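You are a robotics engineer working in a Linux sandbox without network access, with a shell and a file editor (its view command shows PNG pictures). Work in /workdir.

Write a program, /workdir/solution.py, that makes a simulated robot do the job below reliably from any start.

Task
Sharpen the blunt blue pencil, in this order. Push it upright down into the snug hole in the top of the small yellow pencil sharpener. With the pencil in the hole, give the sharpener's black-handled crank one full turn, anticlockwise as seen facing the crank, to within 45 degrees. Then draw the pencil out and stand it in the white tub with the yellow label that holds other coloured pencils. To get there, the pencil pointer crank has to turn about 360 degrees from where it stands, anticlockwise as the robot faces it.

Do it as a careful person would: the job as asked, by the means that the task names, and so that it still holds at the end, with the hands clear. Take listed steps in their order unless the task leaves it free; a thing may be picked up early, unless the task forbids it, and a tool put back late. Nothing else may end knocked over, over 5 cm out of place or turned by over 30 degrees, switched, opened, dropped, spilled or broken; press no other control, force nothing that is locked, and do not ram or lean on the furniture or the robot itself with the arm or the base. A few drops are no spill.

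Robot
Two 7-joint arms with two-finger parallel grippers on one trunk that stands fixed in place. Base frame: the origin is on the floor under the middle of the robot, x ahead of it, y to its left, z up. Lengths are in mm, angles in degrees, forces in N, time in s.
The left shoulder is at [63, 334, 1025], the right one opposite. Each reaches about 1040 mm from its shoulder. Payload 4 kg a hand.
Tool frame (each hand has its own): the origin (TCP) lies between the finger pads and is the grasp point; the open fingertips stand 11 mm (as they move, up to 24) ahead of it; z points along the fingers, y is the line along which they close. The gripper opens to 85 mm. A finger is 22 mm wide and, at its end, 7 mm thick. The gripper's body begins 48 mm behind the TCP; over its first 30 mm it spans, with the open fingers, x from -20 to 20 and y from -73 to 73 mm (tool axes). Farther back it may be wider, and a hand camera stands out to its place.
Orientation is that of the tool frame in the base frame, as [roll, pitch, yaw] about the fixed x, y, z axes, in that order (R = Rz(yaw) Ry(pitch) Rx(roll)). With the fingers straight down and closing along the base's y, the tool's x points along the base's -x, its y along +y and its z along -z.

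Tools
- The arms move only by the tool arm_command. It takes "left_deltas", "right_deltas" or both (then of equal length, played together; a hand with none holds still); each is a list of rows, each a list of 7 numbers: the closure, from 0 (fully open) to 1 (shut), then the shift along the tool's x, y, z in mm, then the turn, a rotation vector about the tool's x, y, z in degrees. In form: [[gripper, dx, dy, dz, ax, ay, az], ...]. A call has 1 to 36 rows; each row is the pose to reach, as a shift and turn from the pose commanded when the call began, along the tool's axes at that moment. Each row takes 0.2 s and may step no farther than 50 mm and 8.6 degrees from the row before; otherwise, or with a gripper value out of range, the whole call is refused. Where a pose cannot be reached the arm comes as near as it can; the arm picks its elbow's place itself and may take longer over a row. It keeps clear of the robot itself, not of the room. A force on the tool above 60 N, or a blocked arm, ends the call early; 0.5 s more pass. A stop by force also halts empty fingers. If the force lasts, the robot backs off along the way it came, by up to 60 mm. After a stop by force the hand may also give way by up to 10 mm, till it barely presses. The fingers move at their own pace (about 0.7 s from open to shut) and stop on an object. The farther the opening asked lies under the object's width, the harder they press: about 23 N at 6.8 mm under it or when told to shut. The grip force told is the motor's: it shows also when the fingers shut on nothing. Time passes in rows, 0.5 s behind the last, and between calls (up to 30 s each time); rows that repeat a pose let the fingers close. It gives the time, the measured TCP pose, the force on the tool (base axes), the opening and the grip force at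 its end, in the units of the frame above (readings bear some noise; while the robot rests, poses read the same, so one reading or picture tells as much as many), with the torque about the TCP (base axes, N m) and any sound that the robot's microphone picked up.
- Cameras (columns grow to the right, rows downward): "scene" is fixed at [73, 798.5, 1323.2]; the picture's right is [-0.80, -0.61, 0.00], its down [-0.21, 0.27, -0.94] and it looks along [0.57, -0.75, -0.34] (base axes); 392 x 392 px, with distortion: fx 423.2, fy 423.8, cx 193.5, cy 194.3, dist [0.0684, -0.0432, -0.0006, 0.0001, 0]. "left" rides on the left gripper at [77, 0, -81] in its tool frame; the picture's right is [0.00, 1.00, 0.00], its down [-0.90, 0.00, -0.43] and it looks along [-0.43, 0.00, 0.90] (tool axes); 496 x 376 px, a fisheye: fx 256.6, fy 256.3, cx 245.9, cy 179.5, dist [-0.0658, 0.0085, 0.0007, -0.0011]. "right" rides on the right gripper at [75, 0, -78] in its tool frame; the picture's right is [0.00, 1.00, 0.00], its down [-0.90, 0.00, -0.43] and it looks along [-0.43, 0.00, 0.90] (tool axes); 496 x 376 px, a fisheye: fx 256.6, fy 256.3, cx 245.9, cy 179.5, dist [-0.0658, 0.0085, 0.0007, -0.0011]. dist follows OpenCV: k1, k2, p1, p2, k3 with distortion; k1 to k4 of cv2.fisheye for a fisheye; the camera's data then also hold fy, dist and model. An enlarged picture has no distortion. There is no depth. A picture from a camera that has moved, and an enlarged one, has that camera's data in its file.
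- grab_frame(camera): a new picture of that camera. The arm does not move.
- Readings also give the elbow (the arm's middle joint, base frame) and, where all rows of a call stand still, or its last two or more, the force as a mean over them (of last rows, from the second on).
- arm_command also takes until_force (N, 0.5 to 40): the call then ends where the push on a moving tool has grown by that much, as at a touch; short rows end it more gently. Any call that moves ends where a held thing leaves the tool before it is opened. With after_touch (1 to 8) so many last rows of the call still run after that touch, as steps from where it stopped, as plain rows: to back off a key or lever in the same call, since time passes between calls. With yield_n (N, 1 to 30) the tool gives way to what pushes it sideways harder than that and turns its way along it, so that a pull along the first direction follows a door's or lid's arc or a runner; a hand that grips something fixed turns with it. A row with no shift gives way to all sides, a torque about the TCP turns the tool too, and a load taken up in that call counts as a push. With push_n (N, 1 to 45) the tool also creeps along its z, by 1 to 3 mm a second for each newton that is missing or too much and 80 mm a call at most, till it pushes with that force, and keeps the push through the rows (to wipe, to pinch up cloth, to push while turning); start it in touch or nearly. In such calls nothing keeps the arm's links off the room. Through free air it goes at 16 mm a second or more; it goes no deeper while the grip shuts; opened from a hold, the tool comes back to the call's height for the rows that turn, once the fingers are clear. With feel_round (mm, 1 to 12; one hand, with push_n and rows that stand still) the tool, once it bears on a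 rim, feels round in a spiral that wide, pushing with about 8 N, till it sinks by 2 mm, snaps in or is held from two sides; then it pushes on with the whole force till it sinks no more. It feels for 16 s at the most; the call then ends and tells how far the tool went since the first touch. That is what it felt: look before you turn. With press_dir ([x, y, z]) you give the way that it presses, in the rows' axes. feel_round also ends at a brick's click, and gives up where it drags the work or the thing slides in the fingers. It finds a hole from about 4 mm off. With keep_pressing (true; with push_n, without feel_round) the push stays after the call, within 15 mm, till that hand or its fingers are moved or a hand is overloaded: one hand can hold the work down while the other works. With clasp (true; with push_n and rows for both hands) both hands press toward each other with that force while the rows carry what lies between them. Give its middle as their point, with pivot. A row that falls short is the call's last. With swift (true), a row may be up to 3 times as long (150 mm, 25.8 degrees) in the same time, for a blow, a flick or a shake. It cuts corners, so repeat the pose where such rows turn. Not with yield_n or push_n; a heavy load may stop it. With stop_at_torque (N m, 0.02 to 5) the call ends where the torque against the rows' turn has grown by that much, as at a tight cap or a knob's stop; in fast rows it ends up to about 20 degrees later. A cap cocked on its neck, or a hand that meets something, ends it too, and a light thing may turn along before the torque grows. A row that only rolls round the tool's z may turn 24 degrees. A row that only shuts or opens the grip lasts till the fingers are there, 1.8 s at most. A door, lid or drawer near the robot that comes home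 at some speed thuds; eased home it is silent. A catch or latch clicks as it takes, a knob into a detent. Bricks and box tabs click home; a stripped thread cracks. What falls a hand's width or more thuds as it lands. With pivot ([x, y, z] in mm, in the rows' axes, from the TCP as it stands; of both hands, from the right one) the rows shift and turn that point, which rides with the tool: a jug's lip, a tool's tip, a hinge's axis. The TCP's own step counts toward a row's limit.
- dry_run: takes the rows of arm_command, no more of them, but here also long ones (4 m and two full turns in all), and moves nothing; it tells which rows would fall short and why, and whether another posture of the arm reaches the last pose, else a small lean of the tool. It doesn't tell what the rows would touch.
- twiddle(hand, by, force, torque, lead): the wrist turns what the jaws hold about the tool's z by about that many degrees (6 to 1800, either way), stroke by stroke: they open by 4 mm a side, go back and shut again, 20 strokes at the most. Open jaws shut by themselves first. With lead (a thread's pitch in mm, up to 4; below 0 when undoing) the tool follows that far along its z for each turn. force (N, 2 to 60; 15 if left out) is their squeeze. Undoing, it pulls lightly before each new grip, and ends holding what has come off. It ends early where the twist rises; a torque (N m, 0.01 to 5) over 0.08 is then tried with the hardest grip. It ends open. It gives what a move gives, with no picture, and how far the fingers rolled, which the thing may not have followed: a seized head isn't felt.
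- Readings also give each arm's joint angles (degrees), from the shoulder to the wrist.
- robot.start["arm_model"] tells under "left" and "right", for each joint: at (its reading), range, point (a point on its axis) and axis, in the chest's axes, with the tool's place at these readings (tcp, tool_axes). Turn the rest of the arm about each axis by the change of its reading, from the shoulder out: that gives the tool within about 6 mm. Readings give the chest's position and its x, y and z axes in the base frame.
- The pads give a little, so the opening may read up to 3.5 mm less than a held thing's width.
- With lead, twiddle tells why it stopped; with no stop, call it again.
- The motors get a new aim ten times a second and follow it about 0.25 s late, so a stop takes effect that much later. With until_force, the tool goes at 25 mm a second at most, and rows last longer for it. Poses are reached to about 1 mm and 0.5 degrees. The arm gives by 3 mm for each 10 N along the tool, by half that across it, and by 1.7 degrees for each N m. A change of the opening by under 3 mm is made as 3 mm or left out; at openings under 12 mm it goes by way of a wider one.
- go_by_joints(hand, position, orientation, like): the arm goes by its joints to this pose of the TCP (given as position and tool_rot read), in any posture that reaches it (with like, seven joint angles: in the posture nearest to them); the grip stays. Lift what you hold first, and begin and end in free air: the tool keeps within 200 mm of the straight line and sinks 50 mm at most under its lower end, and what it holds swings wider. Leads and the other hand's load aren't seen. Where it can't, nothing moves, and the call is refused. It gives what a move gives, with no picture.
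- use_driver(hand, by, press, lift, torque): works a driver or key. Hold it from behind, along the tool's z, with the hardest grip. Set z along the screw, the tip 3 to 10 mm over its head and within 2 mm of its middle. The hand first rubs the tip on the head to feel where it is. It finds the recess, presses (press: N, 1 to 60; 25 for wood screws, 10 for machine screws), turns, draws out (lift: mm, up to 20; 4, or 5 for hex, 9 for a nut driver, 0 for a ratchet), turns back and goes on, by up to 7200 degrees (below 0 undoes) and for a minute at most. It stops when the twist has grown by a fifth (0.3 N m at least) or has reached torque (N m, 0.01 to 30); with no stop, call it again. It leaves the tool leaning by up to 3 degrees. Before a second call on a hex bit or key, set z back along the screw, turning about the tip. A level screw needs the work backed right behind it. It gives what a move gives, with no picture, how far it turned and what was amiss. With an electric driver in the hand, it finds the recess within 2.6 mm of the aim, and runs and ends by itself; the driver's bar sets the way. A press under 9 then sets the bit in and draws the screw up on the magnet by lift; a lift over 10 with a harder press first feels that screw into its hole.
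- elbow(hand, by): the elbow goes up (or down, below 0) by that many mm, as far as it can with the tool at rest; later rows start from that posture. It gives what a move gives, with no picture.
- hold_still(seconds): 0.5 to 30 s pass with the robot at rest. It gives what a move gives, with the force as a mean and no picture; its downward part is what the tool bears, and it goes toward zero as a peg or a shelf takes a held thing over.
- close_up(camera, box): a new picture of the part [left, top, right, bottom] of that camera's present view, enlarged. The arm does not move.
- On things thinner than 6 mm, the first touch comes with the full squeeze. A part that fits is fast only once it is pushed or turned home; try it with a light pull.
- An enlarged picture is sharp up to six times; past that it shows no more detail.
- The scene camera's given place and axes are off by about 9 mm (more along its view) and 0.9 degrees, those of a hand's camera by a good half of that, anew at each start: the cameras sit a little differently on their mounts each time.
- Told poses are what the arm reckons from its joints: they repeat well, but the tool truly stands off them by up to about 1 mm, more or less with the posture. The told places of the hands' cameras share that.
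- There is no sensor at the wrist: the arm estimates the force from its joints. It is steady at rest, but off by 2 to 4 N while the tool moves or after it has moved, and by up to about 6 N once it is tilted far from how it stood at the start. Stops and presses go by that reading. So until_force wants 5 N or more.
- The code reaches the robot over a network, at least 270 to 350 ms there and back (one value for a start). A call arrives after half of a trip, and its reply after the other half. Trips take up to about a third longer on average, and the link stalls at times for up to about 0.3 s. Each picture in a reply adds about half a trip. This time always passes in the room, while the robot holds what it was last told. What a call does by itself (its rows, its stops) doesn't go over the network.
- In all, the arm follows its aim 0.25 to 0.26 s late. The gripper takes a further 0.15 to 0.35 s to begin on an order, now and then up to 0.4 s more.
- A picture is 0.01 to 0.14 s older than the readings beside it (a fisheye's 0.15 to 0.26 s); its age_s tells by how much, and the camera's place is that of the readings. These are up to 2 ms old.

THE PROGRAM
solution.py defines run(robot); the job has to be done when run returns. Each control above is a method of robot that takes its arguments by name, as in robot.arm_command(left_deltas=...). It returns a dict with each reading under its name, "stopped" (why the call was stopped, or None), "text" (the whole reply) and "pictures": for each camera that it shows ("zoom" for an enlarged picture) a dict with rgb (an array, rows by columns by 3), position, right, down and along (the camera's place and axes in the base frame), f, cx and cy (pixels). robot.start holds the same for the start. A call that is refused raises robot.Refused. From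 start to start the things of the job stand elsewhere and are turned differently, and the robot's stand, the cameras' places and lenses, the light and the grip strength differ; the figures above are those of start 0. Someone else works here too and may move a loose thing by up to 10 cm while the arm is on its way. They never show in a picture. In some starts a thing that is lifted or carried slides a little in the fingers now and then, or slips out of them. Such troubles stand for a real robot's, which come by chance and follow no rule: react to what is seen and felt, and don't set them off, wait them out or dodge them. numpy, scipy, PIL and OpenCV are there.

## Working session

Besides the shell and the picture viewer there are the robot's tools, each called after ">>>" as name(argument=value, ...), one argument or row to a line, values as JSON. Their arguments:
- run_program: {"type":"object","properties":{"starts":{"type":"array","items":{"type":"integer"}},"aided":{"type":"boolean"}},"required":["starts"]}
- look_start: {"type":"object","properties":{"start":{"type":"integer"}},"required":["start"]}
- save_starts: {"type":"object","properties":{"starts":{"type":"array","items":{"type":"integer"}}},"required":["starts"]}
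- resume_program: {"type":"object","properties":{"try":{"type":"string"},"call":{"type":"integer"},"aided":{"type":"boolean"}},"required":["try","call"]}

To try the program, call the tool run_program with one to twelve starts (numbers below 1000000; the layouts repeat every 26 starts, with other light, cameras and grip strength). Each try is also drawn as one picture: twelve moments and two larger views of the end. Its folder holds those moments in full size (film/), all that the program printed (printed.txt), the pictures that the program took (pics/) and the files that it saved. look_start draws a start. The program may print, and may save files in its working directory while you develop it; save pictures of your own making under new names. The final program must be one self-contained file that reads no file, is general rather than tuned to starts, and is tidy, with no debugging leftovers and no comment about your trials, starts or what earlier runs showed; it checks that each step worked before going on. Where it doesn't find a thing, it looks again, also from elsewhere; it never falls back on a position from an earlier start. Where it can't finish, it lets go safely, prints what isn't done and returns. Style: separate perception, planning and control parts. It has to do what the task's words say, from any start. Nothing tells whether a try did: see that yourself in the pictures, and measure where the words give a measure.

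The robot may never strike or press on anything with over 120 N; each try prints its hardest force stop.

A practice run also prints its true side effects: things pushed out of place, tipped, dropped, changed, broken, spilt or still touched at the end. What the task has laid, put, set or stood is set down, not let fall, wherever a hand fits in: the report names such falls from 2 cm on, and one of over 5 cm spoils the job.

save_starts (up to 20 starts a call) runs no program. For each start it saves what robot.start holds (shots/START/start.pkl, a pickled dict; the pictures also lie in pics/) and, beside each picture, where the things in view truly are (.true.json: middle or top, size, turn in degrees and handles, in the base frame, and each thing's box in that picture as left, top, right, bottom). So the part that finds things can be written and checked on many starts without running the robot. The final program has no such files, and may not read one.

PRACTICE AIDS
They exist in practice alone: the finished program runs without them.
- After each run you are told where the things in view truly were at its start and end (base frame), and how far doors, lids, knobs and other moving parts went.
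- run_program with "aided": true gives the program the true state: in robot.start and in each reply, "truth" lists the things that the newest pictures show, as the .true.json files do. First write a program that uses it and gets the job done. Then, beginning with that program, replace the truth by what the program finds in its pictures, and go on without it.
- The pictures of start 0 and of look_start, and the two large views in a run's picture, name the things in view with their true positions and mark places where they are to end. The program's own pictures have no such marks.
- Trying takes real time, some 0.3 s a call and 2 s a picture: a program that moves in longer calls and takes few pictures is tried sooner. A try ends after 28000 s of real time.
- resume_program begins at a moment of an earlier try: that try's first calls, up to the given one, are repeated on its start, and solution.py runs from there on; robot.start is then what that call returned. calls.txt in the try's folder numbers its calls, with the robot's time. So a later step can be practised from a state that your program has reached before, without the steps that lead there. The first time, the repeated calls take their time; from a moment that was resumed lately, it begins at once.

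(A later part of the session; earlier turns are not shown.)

View /workdir/runs/026_start104/film.png

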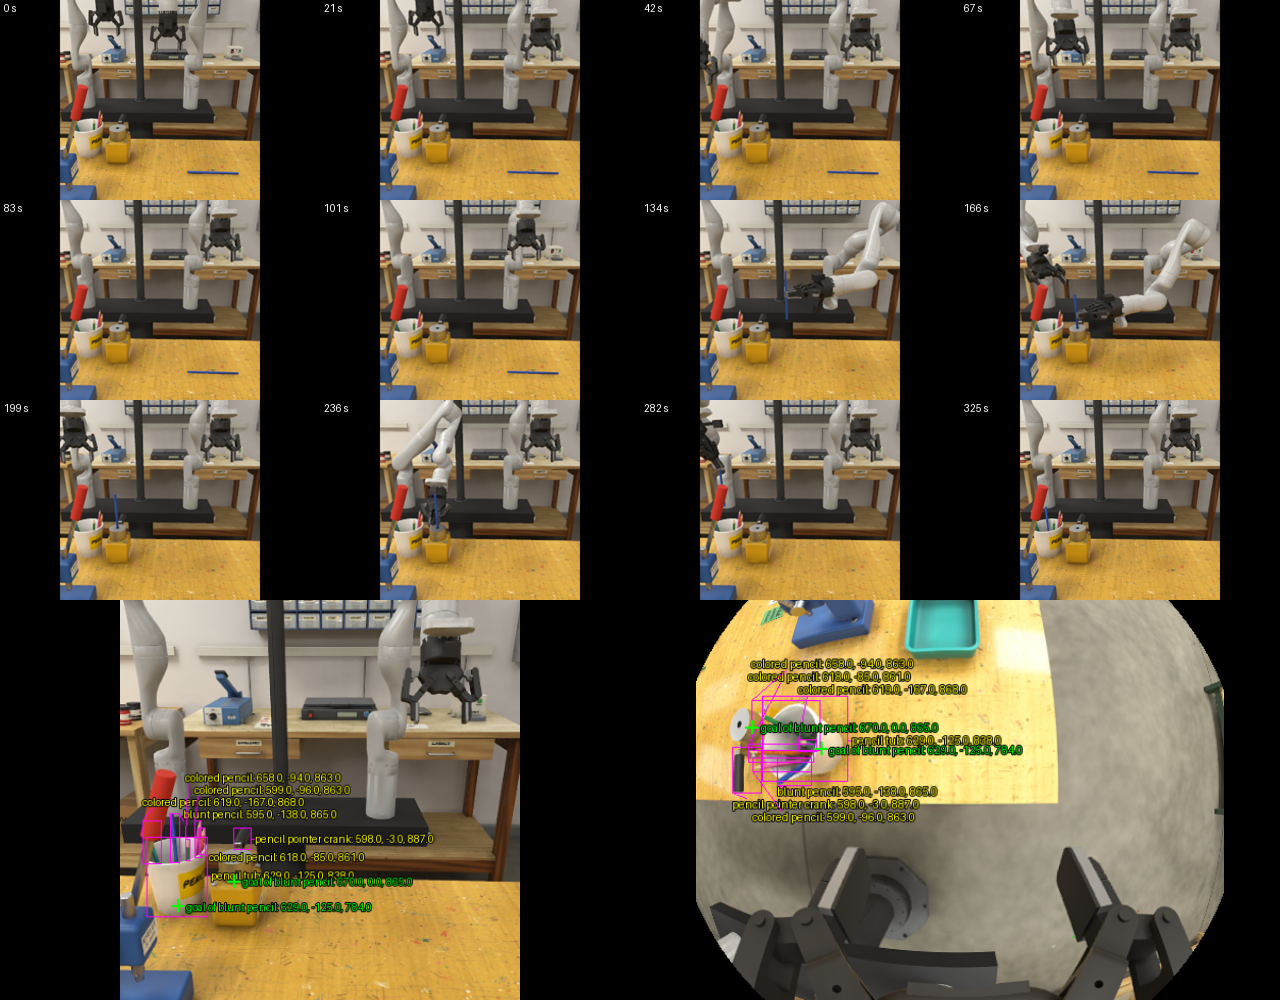

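View /workdir/runs/026_start106/film.png

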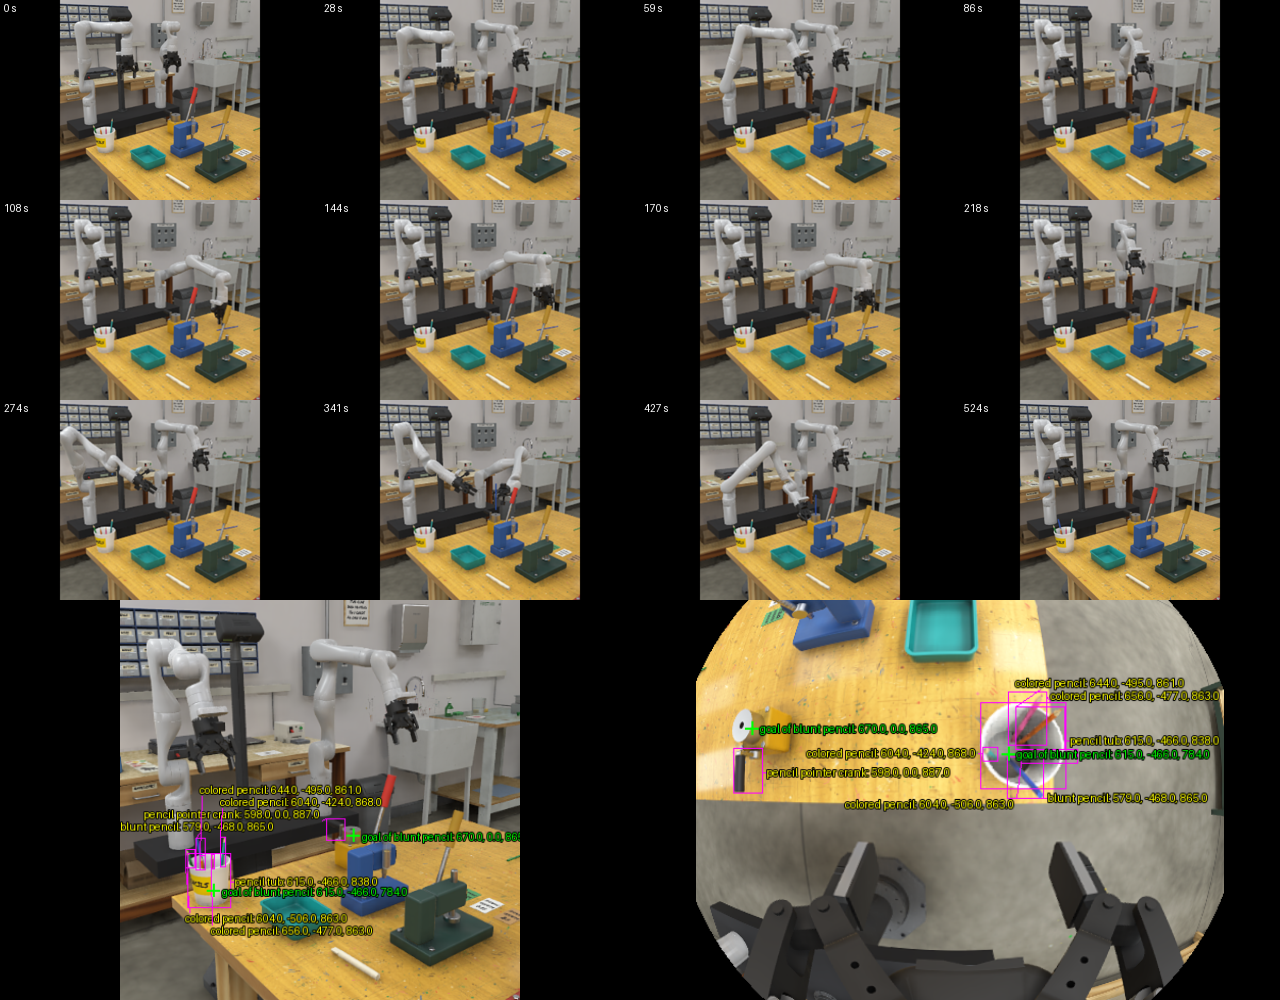

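>>> run_program(
  starts=[116,117,118,119,120,121,122,123,124,125,126,127],
)

```text
start 116: the program ran to its end; ended at 362 s after 211 calls; force stops 0; side effects: none; picture: runs/027_start116/film.png
truly, at the start (base frame, mm): blunt pencil middle [700.0, 285.0, 783.0], turned -180.0 degrees; pencil pointer hole top [620.0, -50.0, 865.0], turned -180.0 degrees; pencil pointer crank middle [548.0, -50.0, 887.0], turned to 0.0 degrees (shut 0.0, open 360.0); table pencils top [553.0, -364.0, 784.0], turned -71.0 degrees; colored pencil middle [512.0, -356.0, 863.0], turned -101.0 degrees; colored pencil middle [526.0, -395.0, 861.0], turned -41.0 degrees; colored pencil middle [594.0, -350.0, 868.0], turned 109.0 degrees; colored pencil middle [545.0, -405.0, 863.0], turned -11.0 degrees; pencil tub middle [553.0, -364.0, 838.0], turned -71.0 degrees; eyelet press lever middle [824.0, -111.0, 1026.0], turned to -0.0 degrees (shut 0.0, open 65.0)
truly, at the end (base frame, mm): blunt pencil middle [538.0, -330.0, 865.0], turned 149.0 degrees; pencil pointer hole top [620.0, -50.0, 865.0], turned -180.0 degrees; pencil pointer crank middle [548.0, -49.0, 887.0], turned to 361.4 degrees (shut 0.0, open 360.0); table pencils top [551.0, -365.0, 784.0], turned -70.0 degrees; colored pencil middle [510.0, -358.0, 863.0], turned -100.0 degrees; colored pencil middle [544.0, -406.0, 863.0], turned -10.0 degrees; colored pencil middle [524.0, -397.0, 861.0], turned -40.0 degrees; colored pencil middle [592.0, -350.0, 868.0], turned 110.0 degrees; pencil tub middle [551.0, -365.0, 838.0], turned -70.0 degrees; eyelet press lever middle [824.0, -111.0, 1026.0], turned to -0.0 degrees (shut 0.0, open 65.0)
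truly, parts that move: pencil pointer crank turns from 0 (shut) to 360 (open) degrees: 0 at the start, 0 to 361.4 on the way, 361.4 at the end; eyelet press lever turns from 0 (shut) to 65 (open) degrees: -0 at the start, -0 to -0 on the way, -0 at the end; eyelet press ram slides from 0 (shut) to 20 (open) mm: -0 at the start, -0 to -0 on the way, -0 at the end; seal embosser lever turns from 0 (shut) to 65 (open) degrees: -0 at the start, -0 to -0 on the way, -0 at the end
Trouble: the pencil slipped out of the fingers
The pencil is sharpened and stands in the tub.

start 117: the program ran to its end; ended at 313 s after 165 calls; force stops 0; side effects: none; picture: runs/027_start117/film.png
truly, at the start (base frame, mm): blunt pencil middle [750.0, 335.0, 783.0], turned 180.0 degrees; pencil pointer hole top [670.0, 0.0, 865.0], turned 180.0 degrees; pencil pointer crank middle [598.0, 0.0, 887.0], turned to 0.0 degrees (shut 0.0, open 360.0); table pencils top [661.0, -408.0, 784.0], turned -61.0 degrees
truly, at the end (base frame, mm): blunt pencil middle [648.0, -376.0, 865.0], turned -6.0 degrees; pencil pointer hole top [670.0, 0.0, 865.0], turned 180.0 degrees; pencil pointer crank middle [598.0, 0.0, 887.0], turned to 360.3 degrees (shut 0.0, open 360.0); table pencils top [661.0, -409.0, 784.0], turned -61.0 degrees; colored pencil middle [619.0, -409.0, 863.0], turned -91.0 degrees; colored pencil middle [640.0, -445.0, 861.0], turned -31.0 degrees; colored pencil middle [660.0, -451.0, 863.0], turned -1.0 degrees; colored pencil middle [698.0, -388.0, 868.0], turned 119.0 degrees; pencil tub middle [661.0, -409.0, 838.0], turned -61.0 degrees
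truly, parts that move: pencil pointer crank turns from 0 (shut) to 360 (open) degrees: 0 at the start, 0 to 360.3 on the way, 360.3 at the end; eyelet press lever turns from 0 (shut) to 65 (open) degrees: -0 at the start, -0 to -0 on the way, -0 at the end; eyelet press ram slides from 0 (shut) to 20 (open) mm: -0 at the start, -0 to -0 on the way, -0 at the end; seal embosser lever turns from 0 (shut) to 65 (open) degrees: -0 at the start, -0 to -0 on the way, -0 at the end
The pencil is sharpened and stands in the tub.

start 118: the program ran to its end; ended at 372 s after 203 calls; force stops 0; side effects: none; picture: runs/027_start118/film.png
truly, at the start (base frame, mm): blunt pencil middle [700.0, 335.0, 783.0], turned 180.0 degrees; pencil pointer hole top [620.0, 0.0, 865.0], turned 180.0 degrees; pencil pointer crank middle [548.0, 0.0, 887.0], turned to 0.0 degrees (shut 0.0, open 360.0); table pencils top [655.0, -259.0, 784.0], turned -12.0 degrees
truly, at the end (base frame, mm): blunt pencil middle [624.0, -238.0, 865.0], turned 8.0 degrees; pencil pointer hole top [620.0, 0.0, 865.0], turned 180.0 degrees; pencil pointer crank middle [548.0, 0.0, 887.0], turned to 361.1 degrees (shut 0.0, open 360.0); table pencils top [655.0, -258.0, 784.0], turned -12.0 degrees; colored pencil middle [627.0, -289.0, 863.0], turned -42.0 degrees; colored pencil middle [668.0, -298.0, 861.0], turned 18.0 degrees; colored pencil middle [686.0, -286.0, 863.0], turned 48.0 degrees; colored pencil middle [664.0, -216.0, 868.0], turned 168.0 degrees; pencil tub middle [655.0, -258.0, 838.0], turned -12.0 degrees
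truly, parts that move: pencil pointer crank turns from 0 (shut) to 360 (open) degrees: 0 at the start, 0 to 361.1 on the way, 361.1 at the end; eyelet press lever turns from 0 (shut) to 65 (open) degrees: -0 at the start, -0 to -0 on the way, -0 at the end; eyelet press ram slides from 0 (shut) to 20 (open) mm: -0 at the start, -0 to -0 on the way, -0 at the end; seal embosser lever turns from 0 (shut) to 65 (open) degrees: -0 at the start, -0 to -0 on the way, -0 at the end
The pencil is sharpened and stands in the tub.

start 119: the program ran to its end; ended at 519 s after 296 calls; force stops 0; side effects: none; picture: runs/027_start119/film.png
truly, at the start (base frame, mm): blunt pencil middle [750.0, 335.0, 783.0], turned 180.0 degrees; pencil pointer hole top [670.0, 0.0, 865.0], turned 180.0 degrees; pencil pointer crank middle [598.0, 0.0, 887.0], turned to 0.0 degrees (shut 0.0, open 360.0); table pencils top [578.0, -358.0, 784.0], turned -176.0 degrees; colored pencil middle [555.0, -324.0, 861.0], turned -146.0 degrees; colored pencil middle [540.0, -340.0, 863.0], turned -116.0 degrees; colored pencil middle [596.0, -321.0, 863.0], turned 154.0 degrees; colored pencil middle [581.0, -401.0, 868.0], turned 4.0 degrees; pencil tub middle [578.0, -358.0, 838.0], turned -176.0 degrees
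truly, at the end (base frame, mm): blunt pencil middle [548.0, -378.0, 865.0], turned 174.0 degrees; pencil pointer hole top [670.0, 0.0, 865.0], turned 180.0 degrees; pencil pointer crank middle [598.0, 0.0, 887.0], turned to 361.1 degrees (shut 0.0, open 360.0); table pencils top [580.0, -358.0, 784.0], turned -176.0 degrees; colored pencil middle [583.0, -401.0, 868.0], turned 4.0 degrees; colored pencil middle [542.0, -340.0, 863.0], turned -116.0 degrees; colored pencil middle [556.0, -324.0, 861.0], turned -146.0 degrees; colored pencil middle [598.0, -320.0, 863.0], turned 154.0 degrees; pencil tub middle [580.0, -358.0, 838.0], turned -176.0 degrees
truly, parts that move: pencil pointer crank turns from 0 (shut) to 360 (open) degrees: 0 at the start, 0 to 361.1 on the way, 361.1 at the end; eyelet press lever turns from 0 (shut) to 65 (open) degrees: -0 at the start, -0 to -0 on the way, -0 at the end; eyelet press ram slides from 0 (shut) to 20 (open) mm: -0 at the start, -0 to -0 on the way, -0 at the end; seal embosser lever turns from 0 (shut) to 65 (open) degrees: -0 at the start, -0 to -0 on the way, -0 at the end
Trouble: the pencil slipped out of the fingers
Trouble: the pencil slipped out of the fingers
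The pencil is sharpened and stands in the tub.

start 120: the program ran to its end; ended at 311 s after 176 calls; force stops 0; side effects: none; picture: runs/027_start120/film.png
truly, at the start (base frame, mm): blunt pencil middle [700.0, 335.0, 783.0], turned -180.0 degrees; pencil pointer hole top [620.0, 0.0, 865.0], turned -180.0 degrees; pencil pointer crank middle [548.0, 0.0, 887.0], turned to 0.0 degrees (shut 0.0, open 360.0); colored pencil middle [632.0, -152.0, 861.0], turned -85.0 degrees; colored pencil middle [639.0, -172.0, 863.0], turned -55.0 degrees; colored pencil middle [649.0, -114.0, 863.0], turned -145.0 degrees
truly, at the end (base frame, mm): blunt pencil middle [673.0, -180.0, 864.0], turned -40.0 degrees; pencil pointer hole top [620.0, 0.0, 865.0], turned -180.0 degrees; pencil pointer crank middle [548.0, 0.0, 887.0], turned to 360.1 degrees (shut 0.0, open 360.0); table pencils top [673.0, -145.0, 784.0], turned -115.0 degrees; colored pencil middle [639.0, -169.0, 863.0], turned -55.0 degrees; colored pencil middle [632.0, -149.0, 861.0], turned -85.0 degrees; colored pencil middle [712.0, -163.0, 868.0], turned 65.0 degrees; colored pencil middle [649.0, -111.0, 863.0], turned -145.0 degrees; pencil tub middle [673.0, -145.0, 838.0], turned -115.0 degrees
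truly, parts that move: pencil pointer crank turns from 0 (shut) to 360 (open) degrees: 0 at the start, -0.1 to 360.1 on the way, 360.1 at the end; eyelet press lever turns from 0 (shut) to 65 (open) degrees: -0 at the start, -0 to -0 on the way, -0 at the end; eyelet press ram slides from 0 (shut) to 20 (open) mm: -0 at the start, -0 to -0 on the way, -0 at the end; seal embosser lever turns from 0 (shut) to 65 (open) degrees: -0 at the start, -0 to -0 on the way, -0 at the end; seal embosser ram slides from 0 (shut) to 12 (open) mm: -0 at the start, -0 to -0 on the way, -0 at the end
Trouble: the pencil slipped out of the fingers
The pencil is sharpened and stands in the tub.

start 121: the program ran to its end; ended at 310 s after 160 calls; force stops 0; side effects: none; picture: runs/027_start121/film.png
truly, at the start (base frame, mm): blunt pencil middle [750.0, 385.0, 783.0], turned -180.0 degrees; pencil pointer hole top [670.0, 50.0, 865.0], turned -180.0 degrees; pencil pointer crank middle [598.0, 50.0, 887.0], turned to 0.0 degrees (shut 0.0, open 360.0); table pencils top [659.0, -398.0, 784.0], turned -155.0 degrees; colored pencil middle [625.0, -374.0, 861.0], turned -125.0 degrees; colored pencil middle [617.0, -394.0, 863.0], turned -95.0 degrees; colored pencil middle [663.0, -356.0, 863.0], turned 175.0 degrees; pencil tub middle [659.0, -398.0, 838.0], turned -155.0 degrees; colored pencil middle [677.0, -437.0, 868.0], turned 25.0 degrees
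truly, at the end (base frame, mm): blunt pencil middle [638.0, -425.0, 865.0], turned -7.0 degrees; pencil pointer hole top [670.0, 50.0, 865.0], turned -180.0 degrees; pencil pointer crank middle [598.0, 50.0, 887.0], turned to 359.6 degrees (shut 0.0, open 360.0); table pencils top [661.0, -396.0, 784.0], turned -155.0 degrees; colored pencil middle [619.0, -393.0, 863.0], turned -95.0 degrees; colored pencil middle [627.0, -373.0, 861.0], turned -125.0 degrees; colored pencil middle [665.0, -355.0, 863.0], turned 175.0 degrees; colored pencil middle [679.0, -435.0, 868.0], turned 25.0 degrees; pencil tub middle [661.0, -396.0, 838.0], turned -155.0 degrees
truly, parts that move: pencil pointer crank turns from 0 (shut) to 360 (open) degrees: 0 at the start, -1.3 to 359.6 on the way, 359.6 at the end; eyelet press lever turns from 0 (shut) to 65 (open) degrees: -0 at the start, -0 to -0 on the way, -0 at the end; eyelet press ram slides from 0 (shut) to 20 (open) mm: -0 at the start, -0 to -0 on the way, -0 at the end; seal embosser lever turns from 0 (shut) to 65 (open) degrees: -0 at the start, -0 to -0 on the way, -0 at the end
The pencil is sharpened and stands in the tub.

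start 122: the program ran to its end; ended at 385 s after 215 calls; force stops 0; side effects: none; picture: runs/027_start122/film.png
truly, at the start (base frame, mm): blunt pencil middle [750.0, 335.0, 783.0], turned -180.0 degrees; pencil pointer hole top [670.0, 0.0, 865.0], turned -180.0 degrees; pencil pointer crank middle [598.0, 0.0, 887.0], turned to 0.0 degrees (shut 0.0, open 360.0); table pencils top [733.0, -500.0, 784.0], turned -17.0 degrees
truly, at the end (base frame, mm): blunt pencil middle [705.0, -478.0, 865.0], turned 105.0 degrees; pencil pointer hole top [670.0, 0.0, 865.0], turned -180.0 degrees; pencil pointer crank middle [598.0, 0.0, 887.0], turned to 360.1 degrees (shut 0.0, open 360.0); table pencils top [733.0, -502.0, 784.0], turned -17.0 degrees; colored pencil middle [746.0, -461.0, 868.0], turned 163.0 degrees; colored pencil middle [703.0, -530.0, 863.0], turned -47.0 degrees; colored pencil middle [743.0, -542.0, 861.0], turned 13.0 degrees; pencil tub middle [733.0, -502.0, 838.0], turned -17.0 degrees; colored pencil middle [762.0, -532.0, 863.0], turned 43.0 degrees
truly, parts that move: pencil pointer crank turns from 0 (shut) to 360 (open) degrees: 0 at the start, -1 to 360.1 on the way, 360.1 at the end; eyelet press lever turns from 0 (shut) to 65 (open) degrees: -0 at the start, -0 to -0 on the way, -0 at the end; eyelet press ram slides from 0 (shut) to 20 (open) mm: -0 at the start, -0 to -0 on the way, -0 at the end; seal embosser lever turns from 0 (shut) to 65 (open) degrees: -0 at the start, -0 to -0 on the way, -0 at the end
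Trouble: the pencil slipped out of the fingers
The pencil is sharpened and stands in the tub.

start 123: the program ran to its end; ended at 334 s after 171 calls; force stops 0; side effects: none; picture: runs/027_start123/film.png
truly, at the start (base frame, mm): blunt pencil middle [750.0, 335.0, 783.0], turned 180.0 degrees; pencil pointer hole top [670.0, 0.0, 865.0], turned 180.0 degrees; pencil pointer crank middle [598.0, 0.0, 887.0], turned to 0.0 degrees (shut 0.0, open 360.0); table pencils top [584.0, -434.0, 784.0], turned 167.0 degrees; colored pencil middle [553.0, -406.0, 863.0], turned -133.0 degrees; colored pencil middle [571.0, -395.0, 861.0], turned -163.0 degrees; colored pencil middle [612.0, -403.0, 863.0], turned 137.0 degrees; colored pencil middle [574.0, -476.0, 868.0], turned -13.0 degrees; pencil tub middle [584.0, -434.0, 838.0], turned 167.0 degrees
truly, at the end (base frame, mm): blunt pencil middle [551.0, -448.0, 865.0], turned -81.0 degrees; pencil pointer hole top [670.0, 0.0, 865.0], turned 180.0 degrees; pencil pointer crank middle [598.0, -3.0, 887.0], turned to 355.4 degrees (shut 0.0, open 360.0); table pencils top [585.0, -434.0, 784.0], turned 167.0 degrees; colored pencil middle [554.0, -406.0, 863.0], turned -133.0 degrees; colored pencil middle [573.0, -395.0, 861.0], turned -163.0 degrees; colored pencil middle [613.0, -403.0, 863.0], turned 138.0 degrees; colored pencil middle [576.0, -476.0, 868.0], turned -12.0 degrees; pencil tub middle [585.0, -434.0, 838.0], turned 167.0 degrees
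truly, parts that move: pencil pointer crank turns from 0 (shut) to 360 (open) degrees: 0 at the start, -3.6 to 355.4 on the way, 355.4 at the end; eyelet press lever turns from 0 (shut) to 65 (open) degrees: -0 at the start, -0 to -0 on the way, -0 at the end; eyelet press ram slides from 0 (shut) to 20 (open) mm: -0 at the start, -0 to -0 on the way, -0 at the end; seal embosser lever turns from 0 (shut) to 65 (open) degrees: -0 at the start, -0 to -0 on the way, -0 at the end
The pencil is sharpened and stands in the tub.

start 124: the program ran to its end; ended at 328 s after 172 calls; force stops 0; side effects: none; picture: runs/027_start124/film.png
truly, at the start (base frame, mm): blunt pencil middle [750.0, 385.0, 783.0], turned 180.0 degrees; pencil pointer hole top [670.0, 50.0, 865.0], turned 180.0 degrees; pencil pointer crank middle [598.0, 50.0, 887.0], turned to 0.0 degrees (shut 0.0, open 360.0)
truly, at the end (base frame, mm): blunt pencil middle [651.0, -170.0, 865.0], turned -19.0 degrees; pencil pointer hole top [670.0, 50.0, 865.0], turned 180.0 degrees; pencil pointer crank middle [598.0, 48.0, 887.0], turned to 356.4 degrees (shut 0.0, open 360.0); table pencils top [685.0, -182.0, 784.0], turned 123.0 degrees; colored pencil middle [649.0, -206.0, 868.0], turned -57.0 degrees; colored pencil middle [726.0, -180.0, 863.0], turned 93.0 degrees; colored pencil middle [683.0, -141.0, 863.0], turned -177.0 degrees; pencil tub middle [685.0, -182.0, 838.0], turned 123.0 degrees; colored pencil middle [704.0, -146.0, 861.0], turned 153.0 degrees
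truly, parts that move: pencil pointer crank turns from 0 (shut) to 360 (open) degrees: 0 at the start, -3 to 356.4 on the way, 356.4 at the end; eyelet press lever turns from 0 (shut) to 65 (open) degrees: -0 at the start, -0 to -0 on the way, -0 at the end; eyelet press ram slides from 0 (shut) to 20 (open) mm: -0 at the start, -0 to -0 on the way, -0 at the end; seal embosser lever turns from 0 (shut) to 65 (open) degrees: -0 at the start, -0 to -0 on the way, -0 at the end
The pencil is sharpened and stands in the tub.

start 125: the program ran to its end; ended at 367 s after 197 calls; force stops 0; side effects: none; picture: runs/027_start125/film.png
truly, at the start (base frame, mm): blunt pencil middle [700.0, 335.0, 783.0], turned 180.0 degrees; pencil pointer hole top [620.0, 0.0, 865.0], turned 180.0 degrees; pencil pointer crank middle [548.0, 0.0, 887.0], turned to 0.0 degrees (shut 0.0, open 360.0); colored pencil middle [532.0, -229.0, 863.0], turned -32.0 degrees; colored pencil middle [555.0, -150.0, 868.0], turned 178.0 degrees; colored pencil middle [573.0, -230.0, 861.0], turned 28.0 degrees; colored pencil middle [589.0, -215.0, 863.0], turned 58.0 degrees; pencil tub middle [554.0, -193.0, 838.0], turned -2.0 degrees; eyelet press lever middle [824.0, -61.0, 1026.0], turned to -0.0 degrees (shut 0.0, open 65.0)
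truly, at the end (base frame, mm): blunt pencil middle [522.0, -180.0, 864.0], turned 2.0 degrees; pencil pointer hole top [620.0, 0.0, 865.0], turned 180.0 degrees; pencil pointer crank middle [548.0, -1.0, 887.0], turned to 359.1 degrees (shut 0.0, open 360.0); table pencils top [555.0, -194.0, 784.0], turned -2.0 degrees; colored pencil middle [533.0, -229.0, 863.0], turned -32.0 degrees; colored pencil middle [574.0, -230.0, 861.0], turned 28.0 degrees; colored pencil middle [590.0, -216.0, 863.0], turned 58.0 degrees; colored pencil middle [556.0, -151.0, 868.0], turned 178.0 degrees; pencil tub middle [555.0, -194.0, 838.0], turned -2.0 degrees
truly, parts that move: pencil pointer crank turns from 0 (shut) to 360 (open) degrees: 0 at the start, -1.8 to 359.1 on the way, 359.1 at the end; eyelet press lever turns from 0 (shut) to 65 (open) degrees: -0 at the start, -0 to -0 on the way, -0 at the end; eyelet press ram slides from 0 (shut) to 20 (open) mm: -0 at the start, -0 to -0 on the way, -0 at the end; seal embosser lever turns from 0 (shut) to 65 (open) degrees: -0 at the start, -0 to -0 on the way, -0 at the end
The pencil is sharpened and stands in the tub.

start 126: the program ran to its end; ended at 359 s after 184 calls; force stops 0; side effects: none; picture: runs/027_start126/film.png
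truly, at the start (base frame, mm): blunt pencil middle [750.0, 385.0, 783.0], turned 180.0 degrees; pencil pointer hole top [670.0, 50.0, 865.0], turned 180.0 degrees; pencil pointer crank middle [598.0, 50.0, 887.0], turned to 0.0 degrees (shut 0.0, open 360.0); table pencils top [651.0, -415.0, 784.0], turned 66.0 degrees
truly, at the end (base frame, mm): blunt pencil middle [628.0, -444.0, 865.0], turned -34.0 degrees; pencil pointer hole top [670.0, 50.0, 865.0], turned 180.0 degrees; pencil pointer crank middle [598.0, 50.0, 887.0], turned to 360.3 degrees (shut 0.0, open 360.0); table pencils top [651.0, -415.0, 784.0], turned 66.0 degrees; colored pencil middle [612.0, -398.0, 868.0], turned -114.0 degrees; colored pencil middle [685.0, -391.0, 863.0], turned 126.0 degrees; colored pencil middle [676.0, -449.0, 863.0], turned 36.0 degrees; colored pencil middle [692.0, -411.0, 861.0], turned 96.0 degrees; pencil tub middle [651.0, -415.0, 838.0], turned 66.0 degrees
truly, parts that move: pencil pointer crank turns from 0 (shut) to 360 (open) degrees: 0 at the start, -0.6 to 360.3 on the way, 360.3 at the end; eyelet press lever turns from 0 (shut) to 65 (open) degrees: -0 at the start, -0 to -0 on the way, -0 at the end; eyelet press ram slides from 0 (shut) to 20 (open) mm: -0 at the start, -0 to -0 on the way, -0 at the end; seal embosser lever turns from 0 (shut) to 65 (open) degrees: -0 at the start, -0 to -0 on the way, -0 at the end
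The pencil is sharpened and stands in the tub.

start 127: the program ran to its end; ended at 363 s after 189 calls; force stops 0; side effects: none; picture: runs/027_start127/film.png
truly, at the start (base frame, mm): blunt pencil middle [750.0, 385.0, 783.0], turned 180.0 degrees; pencil pointer crank middle [598.0, 50.0, 887.0], turned to 0.0 degrees (shut 0.0, open 360.0)
truly, at the end (base frame, mm): blunt pencil middle [691.0, -132.0, 864.0], turned 8.0 degrees; pencil pointer hole top [670.0, 50.0, 865.0], turned 180.0 degrees; pencil pointer crank middle [598.0, 50.0, 887.0], turned to 360.4 degrees (shut 0.0, open 360.0); table pencils top [726.0, -141.0, 784.0], turned 137.0 degrees; colored pencil middle [697.0, -172.0, 868.0], turned -42.0 degrees; colored pencil middle [714.0, -101.0, 863.0], turned -163.0 degrees; pencil tub middle [726.0, -141.0, 838.0], turned 137.0 degrees; colored pencil middle [766.0, -128.0, 863.0], turned 108.0 degrees; colored pencil middle [735.0, -100.0, 861.0], turned 168.0 degrees
truly, parts that move: pencil pointer crank turns from 0 (shut) to 360 (open) degrees: 0 at the start, -1.2 to 360.4 on the way, 360.4 at the end; eyelet press lever turns from 0 (shut) to 65 (open) degrees: -0 at the start, -0 to -0 on the way, -0 at the end; eyelet press ram slides from 0 (shut) to 20 (open) mm: -0 at the start, -0 to -0 on the way, -0 at the end; seal embosser lever turns from 0 (shut) to 65 (open) degrees: -0 at the start, -0 to -0 on the way, -0 at the end
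The pencil is sharpened and stands in the tub.
```

>>> run_program(
  starts=[128,129],
)

```text
start 128: the program ran to its end; ended at 326 s after 180 calls; force stops 0; side effects: none; picture: runs/028_start128/film.png
truly, at the start (base frame, mm): blunt pencil middle [750.0, 335.0, 783.0], turned 180.0 degrees; pencil pointer hole top [670.0, 0.0, 865.0], turned 180.0 degrees; pencil pointer crank middle [598.0, 0.0, 887.0], turned to 0.0 degrees (shut 0.0, open 360.0); colored pencil middle [631.0, -103.0, 863.0], turned -103.0 degrees; colored pencil middle [642.0, -84.0, 861.0], turned -133.0 degrees; colored pencil middle [685.0, -153.0, 868.0], turned 17.0 degrees
truly, at the end (base frame, mm): blunt pencil middle [648.0, -139.0, 864.0], turned 81.0 degrees; pencil pointer hole top [670.0, 0.0, 865.0], turned 180.0 degrees; pencil pointer crank middle [598.0, 0.0, 887.0], turned to 360.5 degrees (shut 0.0, open 360.0); table pencils top [673.0, -112.0, 784.0], turned -163.0 degrees; colored pencil middle [686.0, -153.0, 868.0], turned 17.0 degrees; colored pencil middle [632.0, -103.0, 863.0], turned -103.0 degrees; colored pencil middle [643.0, -84.0, 861.0], turned -133.0 degrees; pencil tub middle [673.0, -112.0, 838.0], turned -163.0 degrees; colored pencil middle [682.0, -71.0, 863.0], turned 167.0 degrees
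truly, parts that move: pencil pointer crank turns from 0 (shut) to 360 (open) degrees: 0 at the start, -0.3 to 360.5 on the way, 360.5 at the end; eyelet press lever turns from 0 (shut) to 65 (open) degrees: -0 at the start, -0 to -0 on the way, -0 at the end; eyelet press ram slides from 0 (shut) to 20 (open) mm: -0 at the start, -0 to -0 on the way, -0 at the end; seal embosser lever turns from 0 (shut) to 65 (open) degrees: -0 at the start, -0 to -0 on the way, -0 at the end
The pencil is sharpened and stands in the tub.

start 129: the program ran to its end; ended at 558 s after 317 calls; force stops 0; side effects: none; picture: runs/028_start129/film.png
truly, at the start (base frame, mm): blunt pencil middle [700.0, 335.0, 783.0], turned 180.0 degrees; pencil pointer hole top [620.0, 0.0, 865.0], turned 180.0 degrees; pencil pointer crank middle [548.0, 0.0, 887.0], turned to 0.0 degrees (shut 0.0, open 360.0)
truly, at the end (base frame, mm): blunt pencil middle [685.0, -141.0, 865.0], turned 94.0 degrees; pencil pointer hole top [620.0, 0.0, 865.0], turned 180.0 degrees; pencil pointer crank middle [548.0, 1.0, 887.0], turned to 361.5 degrees (shut 0.0, open 360.0); table pencils top [722.0, -143.0, 784.0], turned 144.0 degrees; colored pencil middle [697.0, -178.0, 868.0], turned -36.0 degrees; colored pencil middle [705.0, -105.0, 863.0], turned -156.0 degrees; pencil tub middle [722.0, -143.0, 838.0], turned 144.0 degrees; colored pencil middle [726.0, -102.0, 861.0], turned 174.0 degrees; colored pencil middle [760.0, -126.0, 863.0], turned 114.0 degrees
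truly, parts that move: pencil pointer crank turns from 0 (shut) to 360 (open) degrees: 0 at the start, 0 to 361.5 on the way, 361.5 at the end; eyelet press lever turns from 0 (shut) to 65 (open) degrees: -0 at the start, -0 to -0 on the way, -0 at the end; eyelet press ram slides from 0 (shut) to 20 (open) mm: -0 at the start, -0 to -0 on the way, -0 at the end; seal embosser lever turns from 0 (shut) to 65 (open) degrees: -0 at the start, -0 to -0 on the way, -0 at the end; seal embosser ram slides from 0 (shut) to 12 (open) mm: -0 at the start, -0 to -0 on the way, -0 at the end
Trouble: the pencil slipped out of the fingers
Trouble: the pencil slipped out of the fingers
Trouble: the pencil slipped out of the fingers
The pencil is sharpened and stands in the tub.
```

```bash
cd /workdir; ls runs/027_start120 runs/027_start120/film | head -30; sed -n 70,100p runs/027_start120/calls.txt | tr '\n' ';'; echo; echo; sed -n 70,104p runs/026_start113/calls.txt | tr '\n' ';'; echo; echo "tilt at insertion in aided logs:"; grep -H " DEPTH" runs/018_*/dbg.txt runs/02[1345]_*/dbg.txt | grep -o "^[^:]*\|tilt: [0-9]*" | paste - - | awk '$3>90'; grep -h " DEPTH" runs/018_*/dbg.txt runs/02[1345]_*/dbg.txt | wc -l; grep -c "slipped" runs/02[67]_*/printed.txt | grep -v ":0"
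```

```text
runs/027_start120:
calls.txt
film
film.png
pics
printed.txt
solution.py

runs/027_start120/film:
00_0s.png
01_24s.png
02_44s.png
03_66s.png
04_84s.png
05_102s.png
06_128s.png
07_155s.png
08_188s.png
09_223s.png
10_265s.png
11_311s.png
70 114.7 s arm_command;71 115.0 s grab_frame;72 117.3 s arm_command;73 119.9 s arm_command;74 120.3 s dry_run;75 128.3 s arm_command;76 131.4 s arm_command;77 131.8 s dry_run;78 135.4 s arm_command;79 135.6 s close_up;80 136.1 s dry_run;81 139.3 s arm_command;82 139.6 s close_up;83 141.9 s arm_command;84 142.3 s dry_run;85 144.1 s arm_command;86 144.3 s close_up;87 144.8 s dry_run;88 147.8 s arm_command;89 148.1 s close_up;90 155.3 s arm_command;91 156.6 s hold_still;92 157.8 s hold_still;93 159.2 s arm_command;94 162.0 s arm_command;95 164.0 s arm_command;96 165.3 s hold_still;97 165.6 s dry_run;98 171.2 s arm_command;99 171.5 s dry_run;100 175.1 s arm_command;

70 119.1 s arm_command;71 120.4 s hold_still;72 122.2 s arm_command;73 123.6 s arm_command;74 123.9 s grab_frame;75 126.2 s arm_command;76 128.8 s arm_command;77 129.1 s dry_run;78 136.9 s arm_command;79 140.1 s arm_command;80 140.4 s dry_run;81 144.1 s arm_command;82 144.4 s close_up;83 144.9 s dry_run;84 148.1 s arm_command;85 148.3 s close_up;86 150.7 s arm_command;87 151.0 s dry_run;88 152.8 s arm_command;89 153.1 s close_up;90 153.6 s dry_run;91 156.8 s arm_command;92 157.0 s close_up;93 164.5 s arm_command;94 165.7 s hold_still;95 167.0 s hold_still;96 168.6 s arm_command;97 171.4 s arm_command;98 173.0 s arm_command;99 174.3 s hold_still;100 174.6 s dry_run;101 180.2 s arm_command;102 180.5 s dry_run;103 184.2 s arm_command;104 184.5 s dry_run;
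tilt at insertion in aided logs:
49
runs/026_start106/printed.txt:2
runs/026_start107/printed.txt:1
runs/026_start111/printed.txt:1
runs/026_start113/printed.txt:1
runs/027_start116/printed.txt:1
runs/027_start119/printed.txt:2
runs/027_start120/printed.txt:1
runs/027_start122/printed.txt:1
```

```bash
cd /workdir && cmp solution.py runs/028_start129/solution.py && cmp solution.py runs/026_start104/solution.py && echo "same file as tried"; grep -c "slipped" runs/02[678]_*/printed.txt | grep -v ":0" | awk -F: '{n++; s+=$2} END {print n" tries, "s" slips"}'; cat runs/02[678]_*/printed.txt | sort | uniq -c; grep -nE "DBG|TRUTH|truth|open\(|pickle|start [0-9]" solution.py
```

```text
same file as tried
9 tries, 13 slips
     26 The pencil is sharpened and stands in the tub.
     13 Trouble: the pencil slipped out of the fingers
```

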